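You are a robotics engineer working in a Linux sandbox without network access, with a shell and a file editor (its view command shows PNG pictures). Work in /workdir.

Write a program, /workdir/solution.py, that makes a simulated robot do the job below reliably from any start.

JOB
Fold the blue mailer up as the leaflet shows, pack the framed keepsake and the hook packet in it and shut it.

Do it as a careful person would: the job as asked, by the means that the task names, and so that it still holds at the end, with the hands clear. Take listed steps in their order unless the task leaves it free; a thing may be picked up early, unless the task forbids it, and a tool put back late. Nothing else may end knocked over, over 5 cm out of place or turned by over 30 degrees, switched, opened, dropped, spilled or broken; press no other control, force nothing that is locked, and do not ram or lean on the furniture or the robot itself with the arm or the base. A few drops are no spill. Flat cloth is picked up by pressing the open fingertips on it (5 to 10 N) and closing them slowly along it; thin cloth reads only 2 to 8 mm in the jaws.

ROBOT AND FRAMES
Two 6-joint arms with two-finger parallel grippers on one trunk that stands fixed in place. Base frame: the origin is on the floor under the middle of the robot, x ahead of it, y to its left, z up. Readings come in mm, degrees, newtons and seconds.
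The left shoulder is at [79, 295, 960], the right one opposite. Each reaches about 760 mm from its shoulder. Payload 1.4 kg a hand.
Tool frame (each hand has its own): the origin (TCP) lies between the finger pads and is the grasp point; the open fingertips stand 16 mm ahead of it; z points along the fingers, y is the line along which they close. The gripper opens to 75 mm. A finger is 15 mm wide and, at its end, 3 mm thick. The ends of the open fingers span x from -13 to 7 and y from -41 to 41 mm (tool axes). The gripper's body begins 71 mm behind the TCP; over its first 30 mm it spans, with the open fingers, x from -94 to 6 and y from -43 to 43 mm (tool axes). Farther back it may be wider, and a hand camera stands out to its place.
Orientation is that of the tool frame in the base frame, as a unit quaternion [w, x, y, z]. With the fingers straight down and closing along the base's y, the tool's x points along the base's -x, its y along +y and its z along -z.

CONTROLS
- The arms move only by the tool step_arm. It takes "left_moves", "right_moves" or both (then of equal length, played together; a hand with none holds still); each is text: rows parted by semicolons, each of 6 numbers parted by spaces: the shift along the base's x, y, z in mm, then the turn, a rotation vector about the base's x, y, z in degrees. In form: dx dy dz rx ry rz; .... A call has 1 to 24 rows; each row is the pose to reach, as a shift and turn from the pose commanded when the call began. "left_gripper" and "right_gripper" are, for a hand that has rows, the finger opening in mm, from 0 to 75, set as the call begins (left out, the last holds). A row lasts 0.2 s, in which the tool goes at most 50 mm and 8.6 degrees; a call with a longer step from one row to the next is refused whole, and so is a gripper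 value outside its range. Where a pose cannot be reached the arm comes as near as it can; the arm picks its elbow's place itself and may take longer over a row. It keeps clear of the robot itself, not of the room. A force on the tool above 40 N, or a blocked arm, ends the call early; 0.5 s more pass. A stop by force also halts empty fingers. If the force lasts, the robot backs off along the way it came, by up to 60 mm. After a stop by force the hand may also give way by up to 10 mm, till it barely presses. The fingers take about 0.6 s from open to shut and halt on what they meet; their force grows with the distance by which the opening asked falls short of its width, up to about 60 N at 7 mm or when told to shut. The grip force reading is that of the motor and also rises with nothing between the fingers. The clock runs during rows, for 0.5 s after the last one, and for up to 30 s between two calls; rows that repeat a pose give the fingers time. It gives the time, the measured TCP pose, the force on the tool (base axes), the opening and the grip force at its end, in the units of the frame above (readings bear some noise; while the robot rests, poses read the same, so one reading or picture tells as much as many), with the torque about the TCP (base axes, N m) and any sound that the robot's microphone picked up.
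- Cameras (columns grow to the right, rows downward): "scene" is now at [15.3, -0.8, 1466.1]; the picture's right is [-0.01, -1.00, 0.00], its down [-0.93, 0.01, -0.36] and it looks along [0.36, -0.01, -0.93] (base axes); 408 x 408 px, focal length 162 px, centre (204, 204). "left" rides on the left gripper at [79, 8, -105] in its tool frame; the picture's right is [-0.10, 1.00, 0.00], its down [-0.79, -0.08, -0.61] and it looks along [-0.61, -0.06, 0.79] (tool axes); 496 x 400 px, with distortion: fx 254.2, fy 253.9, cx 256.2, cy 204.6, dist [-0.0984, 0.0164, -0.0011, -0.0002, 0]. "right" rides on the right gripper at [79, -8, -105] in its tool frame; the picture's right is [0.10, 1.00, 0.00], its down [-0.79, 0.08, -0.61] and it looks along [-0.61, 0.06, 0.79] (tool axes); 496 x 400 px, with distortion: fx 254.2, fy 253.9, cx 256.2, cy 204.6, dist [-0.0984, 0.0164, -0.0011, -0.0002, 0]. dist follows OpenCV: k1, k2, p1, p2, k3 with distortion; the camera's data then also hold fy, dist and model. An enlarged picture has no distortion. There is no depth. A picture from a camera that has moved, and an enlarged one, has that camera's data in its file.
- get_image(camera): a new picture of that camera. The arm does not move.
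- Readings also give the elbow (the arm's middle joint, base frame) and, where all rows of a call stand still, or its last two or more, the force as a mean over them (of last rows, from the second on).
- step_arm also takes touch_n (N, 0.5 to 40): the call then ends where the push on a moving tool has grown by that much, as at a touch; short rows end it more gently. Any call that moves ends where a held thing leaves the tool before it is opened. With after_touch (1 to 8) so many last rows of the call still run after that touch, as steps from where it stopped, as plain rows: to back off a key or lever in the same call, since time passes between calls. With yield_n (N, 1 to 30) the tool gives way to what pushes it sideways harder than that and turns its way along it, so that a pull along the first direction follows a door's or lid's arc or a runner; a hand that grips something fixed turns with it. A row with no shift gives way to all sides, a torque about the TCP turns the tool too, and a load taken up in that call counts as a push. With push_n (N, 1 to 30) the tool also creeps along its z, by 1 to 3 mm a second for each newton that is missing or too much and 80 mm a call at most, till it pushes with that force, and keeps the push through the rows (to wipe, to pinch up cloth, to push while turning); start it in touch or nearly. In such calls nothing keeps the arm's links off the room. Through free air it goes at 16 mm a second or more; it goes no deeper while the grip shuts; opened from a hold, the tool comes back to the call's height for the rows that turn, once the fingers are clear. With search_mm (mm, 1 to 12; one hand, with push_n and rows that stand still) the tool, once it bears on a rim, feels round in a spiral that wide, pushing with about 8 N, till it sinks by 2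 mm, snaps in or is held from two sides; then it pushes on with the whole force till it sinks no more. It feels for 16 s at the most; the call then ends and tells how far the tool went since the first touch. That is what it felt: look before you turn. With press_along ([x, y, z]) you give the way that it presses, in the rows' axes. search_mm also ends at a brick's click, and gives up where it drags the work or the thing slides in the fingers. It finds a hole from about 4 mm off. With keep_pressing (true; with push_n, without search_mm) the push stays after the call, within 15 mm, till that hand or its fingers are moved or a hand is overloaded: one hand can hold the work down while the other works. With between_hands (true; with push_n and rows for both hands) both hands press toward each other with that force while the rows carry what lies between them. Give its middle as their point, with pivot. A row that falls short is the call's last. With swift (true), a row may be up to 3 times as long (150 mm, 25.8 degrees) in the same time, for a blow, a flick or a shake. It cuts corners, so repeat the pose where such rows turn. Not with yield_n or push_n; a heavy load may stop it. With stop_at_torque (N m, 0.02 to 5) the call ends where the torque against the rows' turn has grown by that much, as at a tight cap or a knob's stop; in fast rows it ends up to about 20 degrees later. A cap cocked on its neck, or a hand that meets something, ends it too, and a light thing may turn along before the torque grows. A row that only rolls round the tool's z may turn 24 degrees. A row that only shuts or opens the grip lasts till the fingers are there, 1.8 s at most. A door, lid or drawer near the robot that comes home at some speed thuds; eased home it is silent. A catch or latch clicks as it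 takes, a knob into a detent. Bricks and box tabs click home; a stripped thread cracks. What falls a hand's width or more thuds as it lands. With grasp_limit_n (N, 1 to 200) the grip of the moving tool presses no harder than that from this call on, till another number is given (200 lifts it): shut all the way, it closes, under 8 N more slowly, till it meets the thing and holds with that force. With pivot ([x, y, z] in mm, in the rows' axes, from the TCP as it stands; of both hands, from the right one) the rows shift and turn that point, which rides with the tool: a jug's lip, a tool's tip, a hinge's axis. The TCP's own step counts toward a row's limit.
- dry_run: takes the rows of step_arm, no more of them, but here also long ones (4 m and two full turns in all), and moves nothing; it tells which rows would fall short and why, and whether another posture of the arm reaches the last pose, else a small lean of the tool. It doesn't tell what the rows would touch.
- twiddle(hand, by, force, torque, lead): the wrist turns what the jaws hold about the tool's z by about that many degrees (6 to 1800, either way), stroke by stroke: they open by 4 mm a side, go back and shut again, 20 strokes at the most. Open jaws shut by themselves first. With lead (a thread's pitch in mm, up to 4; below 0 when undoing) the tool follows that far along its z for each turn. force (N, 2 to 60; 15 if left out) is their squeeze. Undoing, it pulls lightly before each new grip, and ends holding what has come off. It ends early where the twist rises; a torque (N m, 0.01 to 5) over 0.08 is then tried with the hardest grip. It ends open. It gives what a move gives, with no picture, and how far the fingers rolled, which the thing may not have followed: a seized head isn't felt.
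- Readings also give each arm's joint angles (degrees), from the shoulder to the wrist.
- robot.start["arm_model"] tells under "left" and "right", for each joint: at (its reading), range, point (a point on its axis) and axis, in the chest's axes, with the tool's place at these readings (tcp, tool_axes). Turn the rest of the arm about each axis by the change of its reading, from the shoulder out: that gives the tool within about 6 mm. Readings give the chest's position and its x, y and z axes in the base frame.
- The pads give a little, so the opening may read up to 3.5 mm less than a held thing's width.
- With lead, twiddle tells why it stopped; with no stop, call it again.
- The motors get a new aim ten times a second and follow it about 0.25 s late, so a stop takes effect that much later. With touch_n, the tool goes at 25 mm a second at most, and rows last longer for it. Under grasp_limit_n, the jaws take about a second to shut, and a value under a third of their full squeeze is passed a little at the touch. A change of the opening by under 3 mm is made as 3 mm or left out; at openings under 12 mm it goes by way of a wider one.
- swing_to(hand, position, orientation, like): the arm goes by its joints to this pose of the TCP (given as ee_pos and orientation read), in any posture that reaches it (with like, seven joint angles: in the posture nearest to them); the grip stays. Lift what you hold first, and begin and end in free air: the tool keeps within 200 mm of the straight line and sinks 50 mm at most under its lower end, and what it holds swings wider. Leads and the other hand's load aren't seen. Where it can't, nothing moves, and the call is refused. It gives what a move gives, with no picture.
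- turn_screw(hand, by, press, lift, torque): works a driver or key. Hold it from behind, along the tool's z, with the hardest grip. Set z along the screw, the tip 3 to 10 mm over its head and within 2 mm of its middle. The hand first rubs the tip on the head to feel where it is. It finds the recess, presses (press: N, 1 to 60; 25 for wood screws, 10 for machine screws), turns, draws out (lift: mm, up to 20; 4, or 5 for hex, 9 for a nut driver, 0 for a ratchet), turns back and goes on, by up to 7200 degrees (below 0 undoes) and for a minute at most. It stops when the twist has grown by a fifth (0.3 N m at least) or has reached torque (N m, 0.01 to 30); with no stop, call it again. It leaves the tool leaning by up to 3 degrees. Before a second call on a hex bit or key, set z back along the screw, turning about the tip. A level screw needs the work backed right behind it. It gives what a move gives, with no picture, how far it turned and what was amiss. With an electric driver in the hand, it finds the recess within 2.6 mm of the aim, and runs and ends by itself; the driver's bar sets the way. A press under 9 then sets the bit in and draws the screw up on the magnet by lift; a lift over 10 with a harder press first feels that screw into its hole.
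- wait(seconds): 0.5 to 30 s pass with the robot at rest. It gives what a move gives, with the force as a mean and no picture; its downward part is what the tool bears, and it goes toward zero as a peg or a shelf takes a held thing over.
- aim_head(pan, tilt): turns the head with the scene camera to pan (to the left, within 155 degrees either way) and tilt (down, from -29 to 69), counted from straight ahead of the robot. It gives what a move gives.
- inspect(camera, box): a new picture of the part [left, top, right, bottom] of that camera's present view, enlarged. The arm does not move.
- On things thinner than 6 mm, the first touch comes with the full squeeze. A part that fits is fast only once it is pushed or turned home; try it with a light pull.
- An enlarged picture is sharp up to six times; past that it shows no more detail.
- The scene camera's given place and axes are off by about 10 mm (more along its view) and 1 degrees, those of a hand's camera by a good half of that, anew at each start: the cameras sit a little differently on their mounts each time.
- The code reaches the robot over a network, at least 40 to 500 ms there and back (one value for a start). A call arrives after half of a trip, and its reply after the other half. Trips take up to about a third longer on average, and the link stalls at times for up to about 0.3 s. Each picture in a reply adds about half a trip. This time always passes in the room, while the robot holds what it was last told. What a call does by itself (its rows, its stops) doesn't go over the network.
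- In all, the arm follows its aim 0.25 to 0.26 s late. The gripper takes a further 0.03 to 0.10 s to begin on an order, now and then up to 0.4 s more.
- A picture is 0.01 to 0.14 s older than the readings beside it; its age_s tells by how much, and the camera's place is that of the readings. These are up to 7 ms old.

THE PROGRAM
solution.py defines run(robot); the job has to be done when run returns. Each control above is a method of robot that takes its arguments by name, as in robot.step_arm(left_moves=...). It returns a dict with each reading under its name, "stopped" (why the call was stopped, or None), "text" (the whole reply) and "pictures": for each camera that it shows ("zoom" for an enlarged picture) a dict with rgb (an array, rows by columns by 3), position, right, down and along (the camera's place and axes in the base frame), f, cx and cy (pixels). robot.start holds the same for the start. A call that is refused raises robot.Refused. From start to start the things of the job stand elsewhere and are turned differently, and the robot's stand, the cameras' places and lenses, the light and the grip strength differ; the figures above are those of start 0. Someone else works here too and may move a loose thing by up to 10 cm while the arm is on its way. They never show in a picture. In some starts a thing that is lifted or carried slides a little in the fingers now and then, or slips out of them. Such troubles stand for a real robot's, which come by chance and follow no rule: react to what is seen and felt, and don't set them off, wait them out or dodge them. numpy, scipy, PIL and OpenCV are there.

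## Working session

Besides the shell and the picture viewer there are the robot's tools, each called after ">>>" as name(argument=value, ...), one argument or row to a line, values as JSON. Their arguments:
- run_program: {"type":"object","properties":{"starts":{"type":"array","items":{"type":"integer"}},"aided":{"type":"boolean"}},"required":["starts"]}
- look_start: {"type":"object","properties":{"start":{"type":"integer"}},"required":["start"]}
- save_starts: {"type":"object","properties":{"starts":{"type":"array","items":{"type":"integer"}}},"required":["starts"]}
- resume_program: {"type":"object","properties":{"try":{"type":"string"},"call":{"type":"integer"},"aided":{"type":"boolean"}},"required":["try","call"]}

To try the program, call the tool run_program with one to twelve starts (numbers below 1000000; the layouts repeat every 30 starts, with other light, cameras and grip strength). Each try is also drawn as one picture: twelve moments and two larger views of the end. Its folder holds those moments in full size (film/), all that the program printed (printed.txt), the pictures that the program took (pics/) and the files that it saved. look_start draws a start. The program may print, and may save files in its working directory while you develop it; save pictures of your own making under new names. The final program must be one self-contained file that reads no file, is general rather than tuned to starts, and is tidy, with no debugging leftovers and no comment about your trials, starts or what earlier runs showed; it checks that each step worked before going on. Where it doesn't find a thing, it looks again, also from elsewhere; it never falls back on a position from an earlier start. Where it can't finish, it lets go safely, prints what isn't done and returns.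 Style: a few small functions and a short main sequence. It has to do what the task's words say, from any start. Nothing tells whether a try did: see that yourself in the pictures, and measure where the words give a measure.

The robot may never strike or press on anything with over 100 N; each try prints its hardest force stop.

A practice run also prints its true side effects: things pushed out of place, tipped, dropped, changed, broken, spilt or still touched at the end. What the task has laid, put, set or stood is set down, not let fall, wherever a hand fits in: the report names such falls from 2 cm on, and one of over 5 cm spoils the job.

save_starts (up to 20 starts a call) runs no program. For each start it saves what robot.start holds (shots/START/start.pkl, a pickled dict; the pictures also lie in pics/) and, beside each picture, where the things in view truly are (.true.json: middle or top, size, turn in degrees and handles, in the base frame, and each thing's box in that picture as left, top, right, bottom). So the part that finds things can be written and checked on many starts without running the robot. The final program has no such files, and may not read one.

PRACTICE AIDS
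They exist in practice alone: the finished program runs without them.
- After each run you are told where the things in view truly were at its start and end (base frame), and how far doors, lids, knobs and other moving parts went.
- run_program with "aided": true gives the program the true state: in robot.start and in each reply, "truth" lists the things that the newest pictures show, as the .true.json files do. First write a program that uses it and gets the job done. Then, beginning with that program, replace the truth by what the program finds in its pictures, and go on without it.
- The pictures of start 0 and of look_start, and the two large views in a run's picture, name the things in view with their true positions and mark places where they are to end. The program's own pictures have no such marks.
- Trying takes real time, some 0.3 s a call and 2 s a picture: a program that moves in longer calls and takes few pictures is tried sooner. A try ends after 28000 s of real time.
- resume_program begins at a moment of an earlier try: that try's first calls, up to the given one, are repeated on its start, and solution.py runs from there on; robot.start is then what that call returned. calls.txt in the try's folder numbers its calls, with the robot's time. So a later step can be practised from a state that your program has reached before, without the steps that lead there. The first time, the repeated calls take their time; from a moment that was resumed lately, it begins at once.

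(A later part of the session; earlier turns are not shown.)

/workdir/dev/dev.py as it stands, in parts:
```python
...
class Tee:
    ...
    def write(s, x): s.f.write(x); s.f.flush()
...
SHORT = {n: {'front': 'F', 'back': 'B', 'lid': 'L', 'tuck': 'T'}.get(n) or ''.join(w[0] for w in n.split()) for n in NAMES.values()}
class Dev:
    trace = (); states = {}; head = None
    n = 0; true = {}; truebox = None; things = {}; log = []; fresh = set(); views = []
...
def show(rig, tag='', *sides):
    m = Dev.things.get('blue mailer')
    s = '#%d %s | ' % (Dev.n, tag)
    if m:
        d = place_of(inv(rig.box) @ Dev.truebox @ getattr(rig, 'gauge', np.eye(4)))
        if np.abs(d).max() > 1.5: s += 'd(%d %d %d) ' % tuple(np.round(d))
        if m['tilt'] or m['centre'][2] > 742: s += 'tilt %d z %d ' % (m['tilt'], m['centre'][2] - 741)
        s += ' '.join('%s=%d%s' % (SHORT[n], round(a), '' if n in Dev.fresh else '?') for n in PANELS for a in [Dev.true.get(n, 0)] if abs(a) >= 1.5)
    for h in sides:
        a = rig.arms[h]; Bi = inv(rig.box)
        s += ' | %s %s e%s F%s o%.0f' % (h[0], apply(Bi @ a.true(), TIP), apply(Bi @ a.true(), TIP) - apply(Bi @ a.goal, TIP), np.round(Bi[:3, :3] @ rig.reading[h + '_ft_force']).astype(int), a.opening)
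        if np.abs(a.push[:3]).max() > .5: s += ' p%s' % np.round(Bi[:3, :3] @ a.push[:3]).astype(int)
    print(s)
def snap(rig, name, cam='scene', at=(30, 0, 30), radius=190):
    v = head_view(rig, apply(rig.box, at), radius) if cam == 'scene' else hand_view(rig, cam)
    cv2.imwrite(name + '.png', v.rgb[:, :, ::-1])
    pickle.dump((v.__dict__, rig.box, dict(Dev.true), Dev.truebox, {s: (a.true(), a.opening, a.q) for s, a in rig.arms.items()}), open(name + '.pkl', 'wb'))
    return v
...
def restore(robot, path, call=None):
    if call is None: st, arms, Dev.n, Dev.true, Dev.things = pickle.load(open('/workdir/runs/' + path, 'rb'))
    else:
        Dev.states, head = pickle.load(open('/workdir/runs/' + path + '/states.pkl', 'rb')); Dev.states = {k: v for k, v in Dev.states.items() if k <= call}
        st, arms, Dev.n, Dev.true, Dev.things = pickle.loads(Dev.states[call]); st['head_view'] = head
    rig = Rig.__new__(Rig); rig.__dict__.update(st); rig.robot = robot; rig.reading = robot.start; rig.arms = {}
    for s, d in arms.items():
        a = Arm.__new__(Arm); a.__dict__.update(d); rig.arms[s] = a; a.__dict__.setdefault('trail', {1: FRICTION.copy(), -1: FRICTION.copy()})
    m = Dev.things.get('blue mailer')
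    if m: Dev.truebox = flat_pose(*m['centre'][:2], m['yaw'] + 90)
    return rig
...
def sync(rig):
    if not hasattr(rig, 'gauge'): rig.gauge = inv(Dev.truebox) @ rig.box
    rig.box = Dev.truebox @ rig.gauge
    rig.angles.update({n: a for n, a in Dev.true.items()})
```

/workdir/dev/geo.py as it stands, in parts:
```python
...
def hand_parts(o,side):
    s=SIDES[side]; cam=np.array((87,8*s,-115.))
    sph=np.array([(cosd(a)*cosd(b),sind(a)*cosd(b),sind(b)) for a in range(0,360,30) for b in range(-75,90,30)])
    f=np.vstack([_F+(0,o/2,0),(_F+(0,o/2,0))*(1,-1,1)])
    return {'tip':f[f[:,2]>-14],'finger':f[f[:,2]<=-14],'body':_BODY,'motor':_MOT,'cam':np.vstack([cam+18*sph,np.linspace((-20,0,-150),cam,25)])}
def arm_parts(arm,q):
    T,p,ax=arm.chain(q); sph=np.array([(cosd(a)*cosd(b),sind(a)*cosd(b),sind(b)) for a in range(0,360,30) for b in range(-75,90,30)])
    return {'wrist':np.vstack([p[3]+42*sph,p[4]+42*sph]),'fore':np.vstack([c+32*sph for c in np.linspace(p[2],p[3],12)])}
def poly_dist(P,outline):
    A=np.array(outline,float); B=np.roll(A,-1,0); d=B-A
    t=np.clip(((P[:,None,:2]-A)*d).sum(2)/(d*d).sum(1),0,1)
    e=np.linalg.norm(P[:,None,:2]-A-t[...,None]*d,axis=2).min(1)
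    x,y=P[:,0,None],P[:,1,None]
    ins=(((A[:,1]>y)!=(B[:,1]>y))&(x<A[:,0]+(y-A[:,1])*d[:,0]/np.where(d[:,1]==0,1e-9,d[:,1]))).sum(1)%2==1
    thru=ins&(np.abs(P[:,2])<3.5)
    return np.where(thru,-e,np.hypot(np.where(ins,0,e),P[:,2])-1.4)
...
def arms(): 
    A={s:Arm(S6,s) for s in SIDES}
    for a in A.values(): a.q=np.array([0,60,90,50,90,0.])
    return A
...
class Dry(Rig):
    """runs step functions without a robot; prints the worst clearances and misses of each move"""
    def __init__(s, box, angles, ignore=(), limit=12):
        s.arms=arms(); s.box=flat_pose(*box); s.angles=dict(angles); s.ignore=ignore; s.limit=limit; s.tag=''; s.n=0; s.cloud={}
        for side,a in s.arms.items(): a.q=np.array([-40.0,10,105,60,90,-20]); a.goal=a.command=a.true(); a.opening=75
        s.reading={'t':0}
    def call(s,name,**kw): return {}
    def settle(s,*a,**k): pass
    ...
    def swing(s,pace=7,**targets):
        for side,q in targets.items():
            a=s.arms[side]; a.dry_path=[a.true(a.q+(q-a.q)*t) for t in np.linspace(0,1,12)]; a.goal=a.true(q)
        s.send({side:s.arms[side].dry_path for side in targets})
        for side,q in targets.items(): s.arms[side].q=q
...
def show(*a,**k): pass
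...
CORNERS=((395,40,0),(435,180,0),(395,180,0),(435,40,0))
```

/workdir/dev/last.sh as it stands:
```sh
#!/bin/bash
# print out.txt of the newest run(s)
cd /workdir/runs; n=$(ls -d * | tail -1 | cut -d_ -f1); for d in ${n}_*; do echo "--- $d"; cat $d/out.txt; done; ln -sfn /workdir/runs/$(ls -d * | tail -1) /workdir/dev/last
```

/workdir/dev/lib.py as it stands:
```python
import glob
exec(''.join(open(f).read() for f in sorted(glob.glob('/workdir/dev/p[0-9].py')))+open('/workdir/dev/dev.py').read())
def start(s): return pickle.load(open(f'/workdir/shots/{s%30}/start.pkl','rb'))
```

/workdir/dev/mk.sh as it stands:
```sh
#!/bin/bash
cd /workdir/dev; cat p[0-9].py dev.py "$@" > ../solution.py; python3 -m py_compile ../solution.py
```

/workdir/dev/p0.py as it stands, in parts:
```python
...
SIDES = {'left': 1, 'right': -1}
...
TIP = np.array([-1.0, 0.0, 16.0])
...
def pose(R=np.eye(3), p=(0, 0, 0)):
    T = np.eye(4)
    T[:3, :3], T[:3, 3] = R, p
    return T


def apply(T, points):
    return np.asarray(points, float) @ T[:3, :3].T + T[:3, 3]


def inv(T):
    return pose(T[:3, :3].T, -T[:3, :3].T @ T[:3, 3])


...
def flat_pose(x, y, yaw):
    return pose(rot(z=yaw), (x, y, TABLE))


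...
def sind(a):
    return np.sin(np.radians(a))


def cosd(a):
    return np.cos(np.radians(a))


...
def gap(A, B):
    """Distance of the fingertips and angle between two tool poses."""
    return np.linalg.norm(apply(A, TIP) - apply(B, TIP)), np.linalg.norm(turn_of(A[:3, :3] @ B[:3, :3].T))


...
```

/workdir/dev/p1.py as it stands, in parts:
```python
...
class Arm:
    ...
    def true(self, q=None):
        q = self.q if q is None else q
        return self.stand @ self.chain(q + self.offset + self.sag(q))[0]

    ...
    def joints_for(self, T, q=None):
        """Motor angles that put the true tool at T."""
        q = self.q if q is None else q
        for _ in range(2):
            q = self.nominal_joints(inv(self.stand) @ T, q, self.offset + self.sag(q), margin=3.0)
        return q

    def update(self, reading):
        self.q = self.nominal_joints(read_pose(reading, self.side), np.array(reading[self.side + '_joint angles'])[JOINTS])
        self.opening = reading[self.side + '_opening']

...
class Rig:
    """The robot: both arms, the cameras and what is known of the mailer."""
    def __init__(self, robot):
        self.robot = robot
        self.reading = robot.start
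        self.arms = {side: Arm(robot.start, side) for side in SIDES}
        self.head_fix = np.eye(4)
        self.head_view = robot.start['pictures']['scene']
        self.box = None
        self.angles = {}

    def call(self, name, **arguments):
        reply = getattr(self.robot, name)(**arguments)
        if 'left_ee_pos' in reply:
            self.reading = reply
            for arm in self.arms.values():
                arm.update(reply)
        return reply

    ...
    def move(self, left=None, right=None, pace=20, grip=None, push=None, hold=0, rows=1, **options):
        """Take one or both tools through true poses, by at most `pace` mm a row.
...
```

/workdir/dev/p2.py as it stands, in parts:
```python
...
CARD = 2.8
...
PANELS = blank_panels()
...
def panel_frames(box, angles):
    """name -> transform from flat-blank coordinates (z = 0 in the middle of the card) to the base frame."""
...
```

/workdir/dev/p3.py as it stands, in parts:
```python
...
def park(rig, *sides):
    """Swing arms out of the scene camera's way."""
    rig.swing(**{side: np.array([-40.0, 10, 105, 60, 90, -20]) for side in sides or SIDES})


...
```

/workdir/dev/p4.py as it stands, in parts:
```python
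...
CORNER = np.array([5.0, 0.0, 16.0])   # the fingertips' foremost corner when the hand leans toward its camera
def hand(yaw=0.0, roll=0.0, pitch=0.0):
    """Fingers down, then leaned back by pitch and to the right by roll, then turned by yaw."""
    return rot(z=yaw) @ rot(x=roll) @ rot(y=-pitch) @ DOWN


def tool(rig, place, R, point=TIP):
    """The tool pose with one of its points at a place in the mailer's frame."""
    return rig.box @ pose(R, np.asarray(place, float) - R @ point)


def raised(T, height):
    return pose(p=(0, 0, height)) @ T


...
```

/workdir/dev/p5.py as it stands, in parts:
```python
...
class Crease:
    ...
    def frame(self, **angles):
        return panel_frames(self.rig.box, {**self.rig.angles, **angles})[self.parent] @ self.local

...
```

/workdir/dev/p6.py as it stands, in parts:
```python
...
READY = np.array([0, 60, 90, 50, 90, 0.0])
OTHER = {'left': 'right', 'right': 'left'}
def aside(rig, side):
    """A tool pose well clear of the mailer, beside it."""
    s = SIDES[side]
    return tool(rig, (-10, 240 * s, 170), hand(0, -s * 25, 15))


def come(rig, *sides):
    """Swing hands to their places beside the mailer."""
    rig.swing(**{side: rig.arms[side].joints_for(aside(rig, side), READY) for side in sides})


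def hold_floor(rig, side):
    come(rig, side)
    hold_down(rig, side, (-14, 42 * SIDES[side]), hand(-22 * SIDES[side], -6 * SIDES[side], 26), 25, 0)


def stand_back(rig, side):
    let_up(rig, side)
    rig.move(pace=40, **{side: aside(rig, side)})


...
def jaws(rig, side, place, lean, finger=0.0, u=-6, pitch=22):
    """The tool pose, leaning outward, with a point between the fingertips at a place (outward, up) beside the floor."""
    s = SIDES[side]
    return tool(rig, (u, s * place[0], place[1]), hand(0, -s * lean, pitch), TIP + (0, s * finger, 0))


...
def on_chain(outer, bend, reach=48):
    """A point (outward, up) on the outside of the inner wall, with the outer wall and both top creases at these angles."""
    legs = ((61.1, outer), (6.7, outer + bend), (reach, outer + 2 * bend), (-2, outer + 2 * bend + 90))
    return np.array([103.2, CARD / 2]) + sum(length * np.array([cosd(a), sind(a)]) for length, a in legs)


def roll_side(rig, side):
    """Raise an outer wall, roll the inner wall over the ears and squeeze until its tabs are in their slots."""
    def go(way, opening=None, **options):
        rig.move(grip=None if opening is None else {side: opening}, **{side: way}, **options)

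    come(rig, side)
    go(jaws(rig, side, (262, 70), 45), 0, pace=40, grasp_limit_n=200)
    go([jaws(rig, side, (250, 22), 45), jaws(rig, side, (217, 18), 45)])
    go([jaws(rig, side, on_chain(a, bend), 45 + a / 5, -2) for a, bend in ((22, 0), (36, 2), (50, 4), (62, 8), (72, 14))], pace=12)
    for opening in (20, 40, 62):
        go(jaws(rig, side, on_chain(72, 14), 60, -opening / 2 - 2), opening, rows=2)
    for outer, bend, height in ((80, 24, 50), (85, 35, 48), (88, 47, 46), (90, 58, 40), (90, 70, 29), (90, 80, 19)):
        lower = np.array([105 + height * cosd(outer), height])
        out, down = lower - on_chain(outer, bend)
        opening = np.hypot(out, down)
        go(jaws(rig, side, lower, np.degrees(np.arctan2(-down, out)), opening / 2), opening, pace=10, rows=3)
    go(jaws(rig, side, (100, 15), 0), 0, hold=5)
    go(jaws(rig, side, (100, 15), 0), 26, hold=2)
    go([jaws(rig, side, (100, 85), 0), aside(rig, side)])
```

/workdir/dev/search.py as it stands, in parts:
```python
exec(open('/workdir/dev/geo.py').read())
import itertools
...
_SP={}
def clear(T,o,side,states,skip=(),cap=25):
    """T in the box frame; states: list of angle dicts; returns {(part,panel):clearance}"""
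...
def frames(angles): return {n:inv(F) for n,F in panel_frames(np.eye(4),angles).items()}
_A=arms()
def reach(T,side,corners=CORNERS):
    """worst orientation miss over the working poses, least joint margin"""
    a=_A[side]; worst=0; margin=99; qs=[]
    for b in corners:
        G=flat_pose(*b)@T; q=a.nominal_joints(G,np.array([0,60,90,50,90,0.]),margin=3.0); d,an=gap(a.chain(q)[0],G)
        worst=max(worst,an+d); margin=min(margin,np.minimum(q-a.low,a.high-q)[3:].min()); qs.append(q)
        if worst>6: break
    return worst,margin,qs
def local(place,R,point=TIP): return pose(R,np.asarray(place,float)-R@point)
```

>>> resume_program(
  try="030_start6",
  call=223,
  aided=true,
)

```text
start 6: the program ran to its end; ended at 495 s after 9 calls; force stops 0; side effects: mailer is still touched; picture: runs/031_start6/film.png
truly, at the start (base frame, mm): blue mailer middle [372.0, 51.0, 741.0], turned -91.0 degrees; framed keepsake middle [372.0, -333.0, 754.0], turned 138.0 degrees; blue mailer inside top [376.0, 51.0, 743.0], turned -91.0 degrees; hook packet middle [447.0, -260.0, 754.0], turned 129.0 degrees; goods board middle [404.0, -302.0, 743.0], turned 134.0 degrees; blue mailer right inner wall middle [369.0, -150.0, 741.0], turned to 0.0 degrees (shut 90.0, open 0.0); blue mailer front wall middle [280.0, 52.0, 741.0], turned to 0.0 degrees (shut 90.0, open 0.0); blue mailer right wall top middle [370.0, -117.0, 741.0], turned to 0.0 degrees (shut 90.0, open 0.0); blue mailer left front ear middle [283.0, 179.0, 741.0], turned to -0.0 degrees (shut 90.0, open 0.0); blue mailer right outer wall middle [370.0, -83.0, 741.0], turned to 0.0 degrees (shut 90.0, open 0.0); blue mailer right front ear middle [280.0, -75.0, 741.0], turned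 to -0.0 degrees (shut 90.0, open 0.0); blue mailer left outer wall middle [373.0, 185.0, 741.0], turned to 0.0 degrees (shut 90.0, open 0.0); blue mailer right back ear middle [461.0, -78.0, 741.0], turned to 0.0 degrees (shut 90.0, open 0.0); blue mailer left wall top middle [374.0, 219.0, 741.0], turned to 0.0 degrees (shut 90.0, open 0.0); blue mailer back wall middle [464.0, 50.0, 741.0], turned to -0.0 degrees (shut 90.0, open 0.0); blue mailer left inner wall middle [374.0, 252.0, 741.0], turned to 0.0 degrees (shut 90.0, open 0.0)
truly, at the end (base frame, mm): blue mailer middle [382.0, 62.0, 741.0], turned -93.0 degrees; framed keepsake middle [372.0, -333.0, 754.0], turned 138.0 degrees; blue mailer inside top [386.0, 62.0, 743.0], turned -93.0 degrees; hook packet middle [447.0, -260.0, 754.0], turned 129.0 degrees; blue mailer left front ear middle [352.0, 166.0, 772.0], turned to 86.1 degrees (shut 90.0, open 0.0); blue mailer front wall middle [320.0, 65.0, 772.0], turned to 87.5 degrees (shut 90.0, open 0.0); blue mailer left back ear middle [423.0, 164.0, 772.0], turned to 81.9 degrees (shut 90.0, open 0.0); blue mailer left outer wall middle [389.0, 194.0, 753.0], turned to 21.3 degrees (shut 90.0, open 0.0); blue mailer back wall middle [445.0, 59.0, 772.0], turned to 87.5 degrees (shut 90.0, open 0.0); blue mailer left wall top middle [391.0, 225.0, 765.0], turned to 1.0 degrees (shut 90.0, open 0.0); blue mailer lid middle [449.0, 59.0, 862.0], turned to -0.2 degrees (shut 90.0, open 0.0); blue mailer right inner wall middle [377.0, -34.0, 774.0], turned to 98.7 degrees (shut 90.0, open 0.0); blue mailer right front ear middle [342.0, -36.0, 772.0], turned to 89.5 degrees (shut 90.0, open 0.0); blue mailer left inner wall middle [392.0, 256.0, 778.0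], turned to 1.1 degrees (shut 90.0, open 0.0); blue mailer left lid wing middle [455.0, 173.0, 863.0], turned to 0.7 degrees (shut 90.0, open 0.0); blue mailer right outer wall middle [377.0, -41.0, 772.0], turned to 89.6 degrees (shut 90.0, open 0.0)
truly, parts that move: blue mailer right inner wall turns from 90 (shut) to 0 (open) degrees: 0 at the start, 0 to 112.1 on the way, 98.7 at the end; blue mailer front wall turns from 90 (shut) to 0 (open) degrees: 0 at the start, 0 to 87.5 on the way, 87.5 at the end; blue mailer right wall top turns from 90 (shut) to 0 (open) degrees: 0 at the start, 0 to 93.2 on the way, 80.6 at the end; blue mailer left front ear turns from 90 (shut) to 0 (open) degrees: -0 at the start, -0 to 86.1 on the way, 86.1 at the end; blue mailer right outer wall turns from 90 (shut) to 0 (open) degrees: 0 at the start, 0 to 90.1 on the way, 89.6 at the end; blue mailer right front ear turns from 90 (shut) to 0 (open) degrees: -0 at the start, -0 to 92.5 on the way, 89.5 at the end; blue mailer left outer wall turns from 90 (shut) to 0 (open) degrees: 0 at the start, 0 to 21.3 on the way, 21.3 at the end; blue mailer right back ear turns from 90 (shut) to 0 (open) degrees: 0 at the start, 0 to 89.7 on the way, 89.5 at the end
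```

```bash
cd /workdir/dev; ./last.sh | cut -c1-220
```

```text
--- 031_start6
#224 . | F=84 B=85 lfe=86 lbe=82 lo=21 rfe=90 rbe=90 ro=90 rr=70 ri=104 | r [ -2.5 -95.6  24.9] e[ 3.5  4.4 -0.1] F[ 4  3 -2] o14
#225 . | F=84 B=84 lfe=86 lbe=82 lo=21 rfe=90 rbe=90 ro=90 rr=70 ri=109 | r [ -1.8 -97.2  25.1] e[4.2 2.8 0.1] F[2 1 0] o10
8.1
#226 . | F=84 B=84 lfe=86 lbe=82 lo=21 rfe=90 rbe=90 ro=90 rr=70 ri=110 | r [ -3.3 -98.6  23.3] e[2.7 1.4 1.3] F[ 0 -1 11] o9 p[ 0  0 -8]
   NOTE 227 heard: click, click
#227 . | F=86 B=86 lfe=86 lbe=82 lo=21 rfe=90 rbe=90 ro=90 rr=81 ri=100 | r [ -4.5 -98.3  20.8] e[1.5 1.7 0.8] F[ 0 -1 18] o9 p[  0   0 -14]
#228 . | F=87 B=87 lfe=86 lbe=82 lo=21 rfe=90 rbe=90 ro=90 rr=81 ri=99 | r [  -6.2 -100.4   11.4] e[-0.2 -0.4 -6.6] F[ 1 -1 20] o10 p[  0   0 -19]
#229 . | F=87 B=87 lfe=86 lbe=82 lo=21 rfe=90 rbe=90 ro=90 rr=81 ri=99 | r [ -2.9 -97.4  14. ] e[ 3.1  2.6 -6. ] F[-1 -1 -6] o9
#230 . | F=87 B=87 lfe=86 lbe=82 lo=21 rfe=90 rbe=90 ro=90 rr=81 ri=99 | r [ -1.8 -98.8  13.7] e[ 4.2  1.2 -6.3] F[0 0 0] o26
#231 . | F=88 B=88 lfe=86 lbe=82 lo=21 rfe=90 rbe=90? ro=90 rr=81? ri=99 | r [  -9.6 -238.7  167.8] e[ 0.4  1.3 -2.2] F[ 0  1 -3] o26
#232  | F=88 B=88 lfe=86 lbe=82 lo=21 rfe=90 rbe=90? ro=90 rr=81? ri=99
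232
real 27 s
```

```bash
cd /workdir/dev; python3 - <<'EOF'
s=open('p1.py').read()
s=s.replace("        self.angles = {}\n","        self.angles = {}\n        self.clicks = 0\n").replace("            self.reading = reply\n","            self.reading = reply\n            self.clicks += reply['text'].count('click')\n")
open('p1.py','w').write(s)
s=open('dev.py').read().replace("rig = Rig.__new__(Rig); ","rig = Rig.__new__(Rig); rig.clicks = 0; "); open('dev.py','w').write(s)
s=open('geo.py').read().replace("s.reading={'t':0}","s.reading={'t':0}; s.clicks=0"); open('geo.py','w').write(s)
s=open('p6.py').read()
i=s.index("    for outer, bend, height in ((80")
s=s[:i]+'''    for outer, bend, height in ((80, 24, 50), (85, 35, 48), (88, 47, 46), (90, 58, 40), (90, 70, 29)):
        lower = np.array([105 + height * cosd(outer), height])
        out, down = lower - on_chain(outer, bend)
        opening = np.hypot(out, down)
        go(jaws(rig, side, lower, np.degrees(np.arctan2(-down, out)), opening / 2), opening, pace=10, rows=3)
    go(jaws(rig, side, (105, 22), 0, 13), 26, pace=10, rows=3, push={side: (0, 0, -3)})
    before, astride = rig.clicks, jaws(rig, side, (100, 25), 0)
    for squeeze in (12, 16, 20):
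        go(astride, 0, hold=6, grasp_limit_n=45)
        go(astride, 14, hold=3, grasp_limit_n=200)
        go(astride, 0, hold=6, grasp_limit_n=squeeze)
        for force in (8, 14, 19, 24):
            if rig.clicks < before + 2:
                go(raised(astride, -4), push={side: (0, 0, -force)}, hold=2)
        go(astride, 20, rows=3, grasp_limit_n=200)
        if rig.clicks >= before + 2:
            break
    go([jaws(rig, side, (100, 85), 0), aside(rig, side)])
    return rig.clicks >= before + 2
'''
open('p6.py','w').write(s)
EOF
cat > /tmp/s3.py <<'EOF'
exec(open('/workdir/dev/search.py').read())
BUILT={'front':88,'back':88,**{f'{s} {n}':90 for s in SIDES for n in ('front ear','back ear','outer','rim','inner','wing')}}
side='left'; HP=hand_parts(0,side); FP=np.vstack([HP['tip'],HP['finger']])
cfgs=[(0,-8),(45,8),(85,20),(85,48),(72,78),(55,106),(77,104)]
for L,T_ in cfgs[int(sys.argv[1])::2]:
    base={**BUILT,'lid':L,'tuck':T_}; fr=frames(base); E=inv(fr['tuck'])
    place=apply(E,(242.5+30,10,-8)); out=[]
    for y,r,p in itertools.product(range(-90,31,15),range(-60,61,15),range(-10,81,15)):
        T=local(place,hand(y,-r,p)); 
        Lc=apply(fr['tuck']@T,FP); Lc=Lc[poly_dist(Lc*[1,1,0],PANELS['tuck'][3])<=0]; k=Lc[Lc[:,2].argmax()]
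        if k[2]>0 or abs(k[0]-272.5)>10: continue
        c=clear(T,0,side,[fr],skip={('tip','tuck'),('tip','front'),('tip','lid')})
        for n in ('tuck','lid'): c['finger',n]=c.get(('finger',n),25)*2.5
        k=min(c,key=c.get); out.append((min(c[k],20),y,r,p,k,T))
    out.sort(key=lambda o:(-o[0],abs(o[2])+abs(o[3]-25)+abs(o[1]+30)/2)); print((L,T_),np.round(place),len(out)); n=0
    for c,y,r,p,k,T in out[:200]:
        w=reach(T,side)
        if w[0]<3:
            pl=99
            for b,q in zip(CORNERS,w[2]):
                P=np.vstack([apply(flat_pose(*b)@T,Q) for Q in _SP[0,side].values()]+[arm_parts(_A[side],q)['wrist']])
                pl=min(pl,np.hypot(np.maximum(P[:,0]-152,0),np.maximum(np.abs(P[:,2]-885)-15,0)).min()-15)
            if pl<10: continue
            print('   c%.0f yaw %d roll %d pitch %d'%(c,y,r,p),k[0],SHORT.get(k[1],k[1]),'margin %.0f plate %.0f'%(w[1],pl)); n+=1
            if n>=6: break
EOF
(timeout 550 python3 /tmp/s3.py 0 > /tmp/b.txt &  timeout 550 python3 /tmp/s3.py 1 > /tmp/f.txt; wait); cat /tmp/b.txt /tmp/f.txt
```

```text
(0, -8) [ 81.  10. 210.] 42
(85, 20) [-87.  10.  78.] 514
   c20 yaw -30 roll 0 pitch 20 finger T margin 63 plate 19
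   c20 yaw -45 roll 0 pitch 20 finger T margin 63 plate 41
   c20 yaw -45 roll 0 pitch 35 finger T margin 71 plate 25
   c20 yaw -60 roll 0 pitch 20 finger T margin 62 plate 68
   c20 yaw -30 roll 0 pitch 5 finger T margin 40 plate 52
   c20 yaw -30 roll 15 pitch 20 finger T margin 63 plate 30
(72, 78) [-72.  10.  82.] 343
   c20 yaw -30 roll 0 pitch 20 finger T margin 61 plate 34
   c20 yaw -30 roll 0 pitch 35 finger T margin 79 plate 15
   c20 yaw -45 roll 0 pitch 20 finger T margin 61 plate 56
   c20 yaw -15 roll 0 pitch 20 finger T margin 59 plate 21
   c20 yaw -45 roll 0 pitch 35 finger T margin 71 plate 40
   c20 yaw -60 roll 0 pitch 20 finger T margin 59 plate 83
(77, 104) [-61.  10.  64.] 213
   c20 yaw -30 roll 0 pitch 50 finger F margin 54 plate 38
   c20 yaw -15 roll 0 pitch 50 finger F margin 53 plate 27
   c20 yaw -30 roll -30 pitch 35 finger F margin 48 plate 14
   c20 yaw -30 roll -15 pitch 50 finger F margin 48 plate 34
   c20 yaw 0 roll 0 pitch 50 finger F margin 48 plate 23
   c20 yaw -45 roll -30 pitch 35 finger F margin 56 plate 32
(45, 8) [-36.  10. 175.] 260
   c20 yaw -30 roll 0 pitch 20 finger T margin 39 plate 99
   c20 yaw -45 roll 0 pitch 20 finger T margin 39 plate 99
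   c20 yaw -15 roll 0 pitch 20 finger T margin 37 plate 99
   c20 yaw -45 roll 0 pitch 35 finger T margin 58 plate 97
   c20 yaw -60 roll 0 pitch 20 finger T margin 37 plate 99
   c20 yaw -30 roll -15 pitch 20 finger T margin 36 plate 99
(85, 48) [-83.  10.  63.] 418
   c20 yaw -30 roll 0 pitch 20 finger T margin 65 plate 20
   c20 yaw -45 roll 0 pitch 20 finger L margin 66 plate 43
   c20 yaw -45 roll 0 pitch 35 finger T margin 71 plate 30
   c20 yaw -60 roll 0 pitch 20 finger L margin 64 plate 70
   c20 yaw -30 roll 0 pitch 5 finger T margin 42 plate 49
   c20 yaw -30 roll 15 pitch 20 finger T margin 66 plate 32
(55, 106) [-50.  10. 109.] 294
   c20 yaw -30 roll 0 pitch 35 finger T margin 78 plate 37
   c20 yaw -45 roll 0 pitch 35 finger T margin 70 plate 62
   c20 yaw -15 roll 0 pitch 35 finger T margin 70 plate 21
   c20 yaw -30 roll -15 pitch 20 finger T margin 50 plate 52
   c20 yaw -60 roll 0 pitch 35 finger L margin 62 plate 93
   c20 yaw -30 roll -15 pitch 35 finger L margin 64 plate 30
```

```bash
cd /workdir/dev; cat > p7.py <<'EOF'

# ---------------------------------------------------------------- packing

GOODS = {'framed keepsake': {'size': (88, 58), 'slot': (4, 30)}, 'hook packet': {'size': (70, 44), 'slot': (2, -42)}}
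PICK_PITCH = 27


def reach_cost(arm, T):
    """How badly a pose suits an arm: what it would miss by, and how near the wrist is to its limits."""
    q = arm.joints_for(T, READY)
    return 10 * sum(gap(arm.true(q), T)) - min(np.minimum(q - arm.low, arm.high - q)[3:].min(), 40)


def grasp_pose(rig, place, bottom):
    """The right hand's pose for taking a thing across its width; place is x, y and the direction of its length."""
    poses = [pose(R, (*place[:2], bottom + 6) - R @ TIP) for yaw in (0, 180) for R in [hand(place[2] + yaw, 0, PICK_PITCH)]]
    return min(poses, key=lambda T: sum(reach_cost(rig.arms['right'], raised(T, h)) for h in (0, 100)))


def put_in(rig, name, place, bottom):
    arm, width = rig.arms['right'], GOODS[name]['size'][1]
    grasp = grasp_pose(rig, place, bottom)
    rig.move(grip={'right': 75}, grasp_limit_n=200)
    rig.swing(right=arm.joints_for(raised(grasp, 110), READY))
    rig.move(right=raised(grasp, 32))
    rig.settle('right')
    rig.move(right=grasp, pace=10, hold=1)
    rig.move(grip={'right': 0}, grasp_limit_n=18, hold=6); show(rig, 'gripped', 'right')
    R = hand(0, 0, PICK_PITCH)
    down = tool(rig, (*GOODS[name]['slot'], CARD + 6), R)
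    rig.move(right=raised(grasp, 95), carrying=True)
    rig.swing(right=arm.joints_for(tool(rig, (-15, -210, 105), R), READY), pace=5)
    rig.move(right=[tool(rig, (-8, GOODS[name]['slot'][1], 100), R), raised(down, 70), raised(down, 20)], carrying=True)
    rig.settle('right', within=2)
    rig.move(right=raised(down, -2), pace=6, hold=1, carrying=True); show(rig, 'down', 'right')
    rig.move(grip={'right': width + 12}, grasp_limit_n=200, hold=2)
    rig.move(right=[raised(down, 30), tool(rig, (-12, GOODS[name]['slot'][1], 100), R), aside(rig, 'right')])


# ---------------------------------------------------------------- shutting

def on_panel(rig, name, point, **angles):
    """A point of the flat blank, where it now is in the mailer's frame."""
    return apply(panel_frames(np.eye(4), {**rig.angles, **angles})[name], point)


def fold_wing(rig, side, peak=150):
    """While the other hand pinches the lid, sweep a wing round with one finger and squeeze it toward the lid."""
    s, other = SIDES[side], OTHER[side]
    pinch = tool(rig, on_panel(rig, 'lid', (229, -s * 25, 0)), hand(90 * s, 0, 20))
    beside = pose(p=rig.box[:3, 1] * -s * 150) @ raised(pinch, 25)
    rig.move(grip={other: 60, side: 50}, grasp_limit_n=200)
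    rig.swing(**{other: rig.arms[other].joints_for(beside, READY)})
    rig.move(**{other: [raised(pinch, 25), pinch]})
    rig.settle(other, within=2)
    rig.move(grip={other: 0}, hold=3)

    def at(angle, opening, outward=0):
        place = on_panel(rig, f'{side} wing', (192, s * 134, -CARD / 2), **{f'{side} wing': angle})
        return tool(rig, place + (0, s * outward, 0), hand(-90 * s, 0, 62), (-8, s * opening / 2, 16))

    def clear(outward):
        return at(-35, 50, outward)

    rig.swing(**{side: rig.arms[side].joints_for(raised(clear(90), 30), READY)})
    rig.move(**{side: clear(8)})
    rig.move(pace=10, push={side: -s * 1.5 * rig.box[:3, 1]}, **{side: [at(a, 50) for a in (0, 25, 50, 75, 100)]})
    for angle in (120, 135, peak):
        opening = 42 * sind(angle) + CARD
        rig.move(grip={side: opening}, pace=10, rows=2, push={side: -s * 1.5 * rig.box[:3, 1]}, **{side: at(angle, opening)})
    rig.call('wait', seconds=10); show(rig, 'held', side, other)
    rig.move(grip={side: 62}, **{side: [at(120, 62), at(80, 66)]})
    rig.move(**{side: at(80, 66, 90)})
    rig.move(grip={other: 50}, hold=2)
    rig.move(**{other: [raised(pinch, 25), beside]})


def close_lid(rig):
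    """With one finger on the tuck flap, lower the lid, bend the flap in behind the front wall, then press the lid home."""
    def at(lid, tuck, off=0):
        place = on_panel(rig, 'tuck', (270, 0, -4 - off), lid=lid, tuck=tuck)
        return tool(rig, place, hand(-35, 0, np.interp(tuck, [45, 105], [28, 50])))

    come(rig, 'right')
    on_rim = tool(rig, (-12, -100.5, 64), hand(0, 35, 22))
    rig.move(right=[raised(on_rim, 60), raised(on_rim, 10)], grip={'right': 0, 'left': 0}, grasp_limit_n=200)
    rig.settle('right')
    rig.move(right=on_rim, pace=5, push={'right': (0, 0, -4)})
    rig.move(right=on_rim, rows=4, push={'right': (0, 0, -22)})
    rig.swing(left=rig.arms['left'].joints_for(raised(pose(p=rig.box[:3, 1] * 170) @ at(0, 0, 40), 20), READY))
    rig.move(left=at(0, 0, 30))
    for way in (((0, 0), (20, 3), (40, 7), (55, 10)), ((70, 14), (84, 20)), ((85, 35), (84, 48)), ((78, 64), (70, 80)), ((62, 95), (55, 108)), ((64, 109),), ((70, 108), (77, 105))):
        rig.move(left=[at(*k) for k in way], pace=10)
    rig.move(left=[at(77, 105, 15), raised(at(77, 105, 20), 60)])

    def on_lid(lid, off=0):
        return tool(rig, on_panel(rig, 'lid', (226, 0, -CARD / 2 - off), lid=lid), hand(-35, 0, 25), CORNER)

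    rig.move(left=[on_lid(70, 25), on_lid(78), on_lid(90)], pace=8)
    rig.move(left=on_lid(90), push={'left': (0, 0, -12)}, rows=3)
    rig.call('wait', seconds=12); show(rig, 'pressed', 'left')
    rig.move(left=on_lid(90, 60))
    stand_back(rig, 'right')
EOF
cat > /tmp/t5.py <<'EOF'
exec(open('/workdir/dev/geo.py').read())
BUILT={'front':88,'back':88,**{f'{s} {n}':90 for s in SIDES for n in ('front ear','back ear','outer','rim','inner')}}
for b in CORNERS:
  rig=Dry(b,BUILT,limit=8); print(b)
  if b in CORNERS[:2]:
    put_in(rig,'framed keepsake',(372,-333,48),746); put_in(rig,'hook packet',(447,-260,129),746)
  for side in ('right','left'):
    rig.ignore=('lid','tuck',f'{side} wing'); fold_wing(rig,side); rig.angles[f'{side} wing']=90; park(rig)
  rig.angles['lid']=84; rig.angles['tuck']=90;rig.ignore=('lid','tuck'); close_lid(rig)
EOF
python3 /tmp/t5.py
```

```text
(395, 40, 0)
  put_in:4  r.tip-goods -15 
  put_in:5  r.tip-goods -15 
  put_in:6  r.tip-goods 4 
  put_in:9  r.tip-floor -61 
  put_in:10  r.tip-floor -61, r.finger-lr 7, r.finger-li 7 
  put_in:15  r.tip-goods -15 
  put_in:16  r.tip-goods -15 
  put_in:17  r.tip-goods 4 
  put_in:20  r.tip-floor -60 
  put_in:21  r.tip-floor -60, r.finger-ri 2, r.finger-rr 2, r.finger-rfe 6 
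  put_in:22  r.finger-ri 7, r.finger-rr 7 
  fold_wing:31  r.body-rw 6 
  fold_wing:32  r.body-rw 2 
  fold_wing:46  l.body-lw 6 
  fold_wing:47  l.body-lw 2 
  close_lid:54  r.tip-rw 3, r.tip-rr 6, r.tip-ro 6, r.tip-ri 7 
  close_lid:55  r.tip-rr -3, r.tip-ro -3, r.tip-ri -1, r.tip-rw 3, r.tip-rfe 5 
  close_lid:56  r.tip-rr -3, r.tip-ro -3, r.tip-ri -1, r.tip-rw 3, r.tip-rfe 5 
  close_lid:65  l.tip-F 2 
  let_up:70  r.tip-rr -3, r.tip-ro -3, r.tip-ri -1, r.tip-rw 3, r.tip-rfe 5 
  let_up:71  r.tip-rw 3, r.tip-rr 6, r.tip-ro 6, r.tip-ri 7 
(435, 180, 0)
  put_in:4  r.tip-goods -15 
  put_in:5  r.tip-goods -15 
  put_in:6  r.tip-goods 4 
  put_in:8 miss 0mm 14deg  [ 57  84  14  52 112  50]
  put_in:9 miss 0mm 12deg r.tip-floor -61 [ 57  86  14  50 112  51]
  put_in:10 miss 0mm 12deg r.tip-floor -61 [ 57  86  14  50 112  51]
  put_in:11 miss 0mm 13deg  [24 21 95 38 74 31]
  put_in:15  r.tip-goods -15 
  put_in:16  r.tip-goods -15 
  put_in:17  r.tip-goods 4 
  put_in:20  r.tip-floor -60 
  put_in:21  r.tip-floor -60, r.finger-ri 2, r.finger-rr 2, r.finger-rfe 6 
  put_in:22  r.finger-ri 7, r.finger-rr 7 
  fold_wing:31  r.body-rw 6 
  fold_wing:32  r.body-rw 2 
  fold_wing:40 miss 0mm 24deg r.body-T 6 [ 44  69  14  59  76 -41]
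  fold_wing:41 miss 0mm 22deg r.body-T 6 [ 44  69  14  59  76 -41]
  fold_wing:43 miss 0mm 7deg  [ -19   52   62   85   34 -115]
  fold_wing:44 miss 0mm 9deg  [ -16   37   90   74   33 -115]
  fold_wing:46  l.body-lw 6 
  fold_wing:47  l.body-lw 2 
  fold_wing:48 miss 0mm 6deg  [ -18   36   92   74   34 -115]
  fold_wing:49 miss 0mm 16deg  [ -29   40   82   81   41 -115]
  fold_wing:50 miss 0mm 22deg r.body-T 6 [ 44  69  14  59  76 -41]
  fold_wing:51 miss 0mm 24deg  [ 33  63  14  85  73 -55]
  close_lid:54  r.tip-rw 3, r.tip-rr 6, r.tip-ro 6, r.tip-ri 7 
  close_lid:55  r.tip-rr -3, r.tip-ro -3, r.tip-ri -1, r.tip-rw 3, r.tip-rfe 5 
  close_lid:56  r.tip-rr -3, r.tip-ro -3, r.tip-ri -1, r.tip-rw 3, r.tip-rfe 5 
  close_lid:65  l.tip-F 2 
  let_up:70  r.tip-rr -3, r.tip-ro -3, r.tip-ri -1, r.tip-rw 3, r.tip-rfe 5 
  let_up:71  r.tip-rw 3, r.tip-rr 6, r.tip-ro 6, r.tip-ri 7 
(395, 180, 0)
  fold_wing:9  r.body-rw 6 
  fold_wing:10  r.body-rw 2 
  fold_wing:18 miss 0mm 18deg r.body-T 6 [ 47  68  14  65  77 -39]
  fold_wing:19 miss 0mm 16deg r.body-T 6 [ 47  68  14  65  77 -39]
  fold_wing:21 miss 0mm 8deg  [ -21   44   77   80   36 -115]
  fold_wing:22 miss 0mm 9deg  [ -17   29  103   69   34 -115]
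  fold_wing:24  l.body-lw 7 
  fold_wing:25  l.body-lw 2 
  fold_wing:26 miss 0mm 7deg  [ -20   28  104   70   35 -115]
  fold_wing:27 miss 0mm 18deg  [ -31   32   94   78   44 -115]
  fold_wing:28 miss 0mm 16deg r.body-T 6 [ 47  68  14  65  77 -39]
  fold_wing:29 miss 0mm 18deg  [ 35  55  28  84  74 -53]
  close_lid:32  r.tip-rw 3, r.tip-rr 6, r.tip-ro 6, r.tip-ri 7 
  close_lid:33  r.tip-rr -3, r.tip-ro -3, r.tip-ri -1, r.tip-rw 3, r.tip-rfe 5 
  close_lid:34  r.tip-rr -3, r.tip-ro -3, r.tip-ri -1, r.tip-rw 3, r.tip-rfe 5 
  close_lid:43  l.tip-F 2 
  let_up:48  r.tip-rr -3, r.tip-ro -3, r.tip-ri -1, r.tip-rw 3, r.tip-rfe 5 
  let_up:49  r.tip-rw 3, r.tip-rr 6, r.tip-ro 6, r.tip-ri 7 
(435, 40, 0)
  fold_wing:9  r.body-rw 6 
  fold_wing:10  r.body-rw 2 
  fold_wing:18 miss 0mm 7deg  [ 33  65  14  83  73 -54]
  fold_wing:19 miss 0mm 5deg  [ 33  65  14  83  73 -54]
  fold_wing:24  l.body-lw 6 
  fold_wing:25  l.body-lw 2 
  fold_wing:28 miss 0mm 5deg  [ 33  65  14  83  73 -54]
  fold_wing:29 miss 0mm 7deg  [ 18  45  46  81  71 -71]
  close_lid:32  r.tip-rw 3, r.tip-rr 6, r.tip-ro 6, r.tip-ri 7 
  close_lid:33  r.tip-rr -3, r.tip-ro -3, r.tip-ri -1, r.tip-rw 3, r.tip-rfe 5 
  close_lid:34  r.tip-rr -3, r.tip-ro -3, r.tip-ri -1, r.tip-rw 3, r.tip-rfe 5 
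  close_lid:43  l.tip-F 2 
  let_up:48  r.tip-rr -3, r.tip-ro -3, r.tip-ri -1, r.tip-rw 3, r.tip-rfe 5 
  let_up:49  r.tip-rw 3, r.tip-rr 6, r.tip-ro 6, r.tip-ri 7 
```

```bash
cd /workdir/dev; sed -i "s/'slot': (4, 30)/'slot': (4, 32)/; s/'slot': (2, -42)/'slot': (2, -39)/; s/width + 12/width + 9/" p7.py; cat > e22.py <<'EOF'
def main(robot):
    rig=restore(robot,'031_start6',232); sync(rig)
    stand_back(rig,'left'); hold_floor(rig,'right'); print('left side',roll_side(rig,'left')); show(rig); stand_back(rig,'right'); park(rig); snap(rig,'s0'); sync(rig); show(rig); print('checkpoint',Dev.n)
    for n,turn in (('framed keepsake',90),('hook packet',0)):
        t=Dev.things[n]; put_in(rig,n,(*t['centre'][:2],t['yaw']+turn),746); t=Dev.things[n]; print(apply(inv(rig.box),t['centre']),t['yaw'])
    park(rig); snap(rig,'s1'); sync(rig); show(rig); print('checkpoint',Dev.n)
    for side in ('right','left'):
        Dev.trace=(side,) if side=='right' else (); fold_wing(rig,side); Dev.trace=(); park(rig); snap(rig,'s2'); sync(rig); show(rig)
    print('checkpoint',Dev.n)
    Dev.trace=('left',); close_lid(rig); Dev.trace=(); park(rig); snap(rig,'s3'); show(rig)
EOF
python3 - <<'EOF'
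s=open('/workdir/dev/dev.py').read()
s=s.replace("for a in [Dev.true.get(n, 0)] if abs(a) >= 1.5)","for a in [Dev.true.get(n, 0)] if abs(a - Dev.shown.get(n, 0)) >= 1.5 or (tag == '' and abs(a) >= 1.5))\n        Dev.shown.update({n: a for n, a in Dev.true.items() if abs(a - Dev.shown.get(n, 0)) >= 1.5})").replace("    trace = ();","    shown = {}; trace = ();")
open('/workdir/dev/dev.py','w').write(s)
EOF
./mk.sh e22.py
```

```text
(no output)
```

>>> resume_program(
  try="031_start6",
  call=232,
  aided=true,
)

```text
start 6: the program ran to its end; ended at 804 s after 156 calls; force stops 0; side effects: none; picture: runs/032_start6/film.png
truly, at the start (base frame, mm): blue mailer middle [372.0, 51.0, 741.0], turned -91.0 degrees; framed keepsake middle [372.0, -333.0, 754.0], turned 138.0 degrees; blue mailer inside top [376.0, 51.0, 743.0], turned -91.0 degrees; hook packet middle [447.0, -260.0, 754.0], turned 129.0 degrees; goods board middle [404.0, -302.0, 743.0], turned 134.0 degrees; blue mailer right inner wall middle [369.0, -150.0, 741.0], turned to 0.0 degrees (shut 90.0, open 0.0); blue mailer front wall middle [280.0, 52.0, 741.0], turned to 0.0 degrees (shut 90.0, open 0.0); blue mailer right wall top middle [370.0, -117.0, 741.0], turned to 0.0 degrees (shut 90.0, open 0.0); blue mailer left front ear middle [283.0, 179.0, 741.0], turned to -0.0 degrees (shut 90.0, open 0.0); blue mailer right outer wall middle [370.0, -83.0, 741.0], turned to 0.0 degrees (shut 90.0, open 0.0); blue mailer right front ear middle [280.0, -75.0, 741.0], turned to -0.0 degrees (shut 90.0, open 0.0); blue mailer left outer wall middle [373.0, 185.0, 741.0], turned to 0.0 degrees (shut 90.0, open 0.0); blue mailer right back ear middle [461.0, -78.0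, 741.0], turned to 0.0 degrees (shut 90.0, open 0.0); blue mailer left wall top middle [374.0, 219.0, 741.0], turned to 0.0 degrees (shut 90.0, open 0.0); blue mailer back wall middle [464.0, 50.0, 741.0], turned to -0.0 degrees (shut 90.0, open 0.0); blue mailer left inner wall middle [374.0, 252.0, 741.0], turned to 0.0 degrees (shut 90.0, open 0.0)
truly, at the end (base frame, mm): blue mailer middle [407.0, 67.0, 741.0], turned -93.0 degrees; framed keepsake middle [416.0, 95.0, 751.0], turned 91.0 degrees; hook packet middle [401.0, 25.0, 751.0], turned 179.0 degrees; goods board middle [404.0, -302.0, 743.0], turned 134.0 degrees; blue mailer left front ear middle [377.0, 169.0, 771.0], turned to 89.5 degrees (shut 90.0, open 0.0); blue mailer left wall top middle [411.0, 167.0, 803.0], turned to 81.4 degrees (shut 90.0, open 0.0); blue mailer left lid wing middle [407.0, 160.0, 812.0], turned to 88.2 degrees (shut 90.0, open 0.0); blue mailer left outer wall middle [411.0, 171.0, 772.0], turned to 89.6 degrees (shut 90.0, open 0.0); blue mailer left inner wall middle [411.0, 163.0, 774.0], turned to 97.9 degrees (shut 90.0, open 0.0); blue mailer left back ear middle [445.0, 166.0, 770.0], turned to 89.6 degrees (shut 90.0, open 0.0); blue mailer tuck flap middle [338.0, 70.0, 874.0], turned to 0.2 degrees (shut 90.0, open 0.0)
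truly, parts that move: blue mailer right inner wall turns from 90 (shut) to 0 (open) degrees: 0 at the start, 0 to 112.1 on the way, 98.7 at the end; blue mailer front wall turns from 90 (shut) to 0 (open) degrees: 0 at the start, 0 to 89.6 on the way, 89.6 at the end; blue mailer right wall top turns from 90 (shut) to 0 (open) degrees: 0 at the start, 0 to 93.2 on the way, 80.5 at the end; blue mailer left front ear turns from 90 (shut) to 0 (open) degrees: -0 at the start, -0 to 90 on the way, 89.5 at the end; blue mailer right outer wall turns from 90 (shut) to 0 (open) degrees: 0 at the start, 0 to 90.4 on the way, 89.6 at the end; blue mailer right front ear turns from 90 (shut) to 0 (open) degrees: -0 at the start, -0 to 92.5 on the way, 89.5 at the end; blue mailer left outer wall turns from 90 (shut) to 0 (open) degrees: 0 at the start, 0 to 90.4 on the way, 89.6 at the end; blue mailer right back ear turns from 90 (shut) to 0 (open) degrees: 0 at the start, 0 to 90 on the way, 89.6 at the end
```

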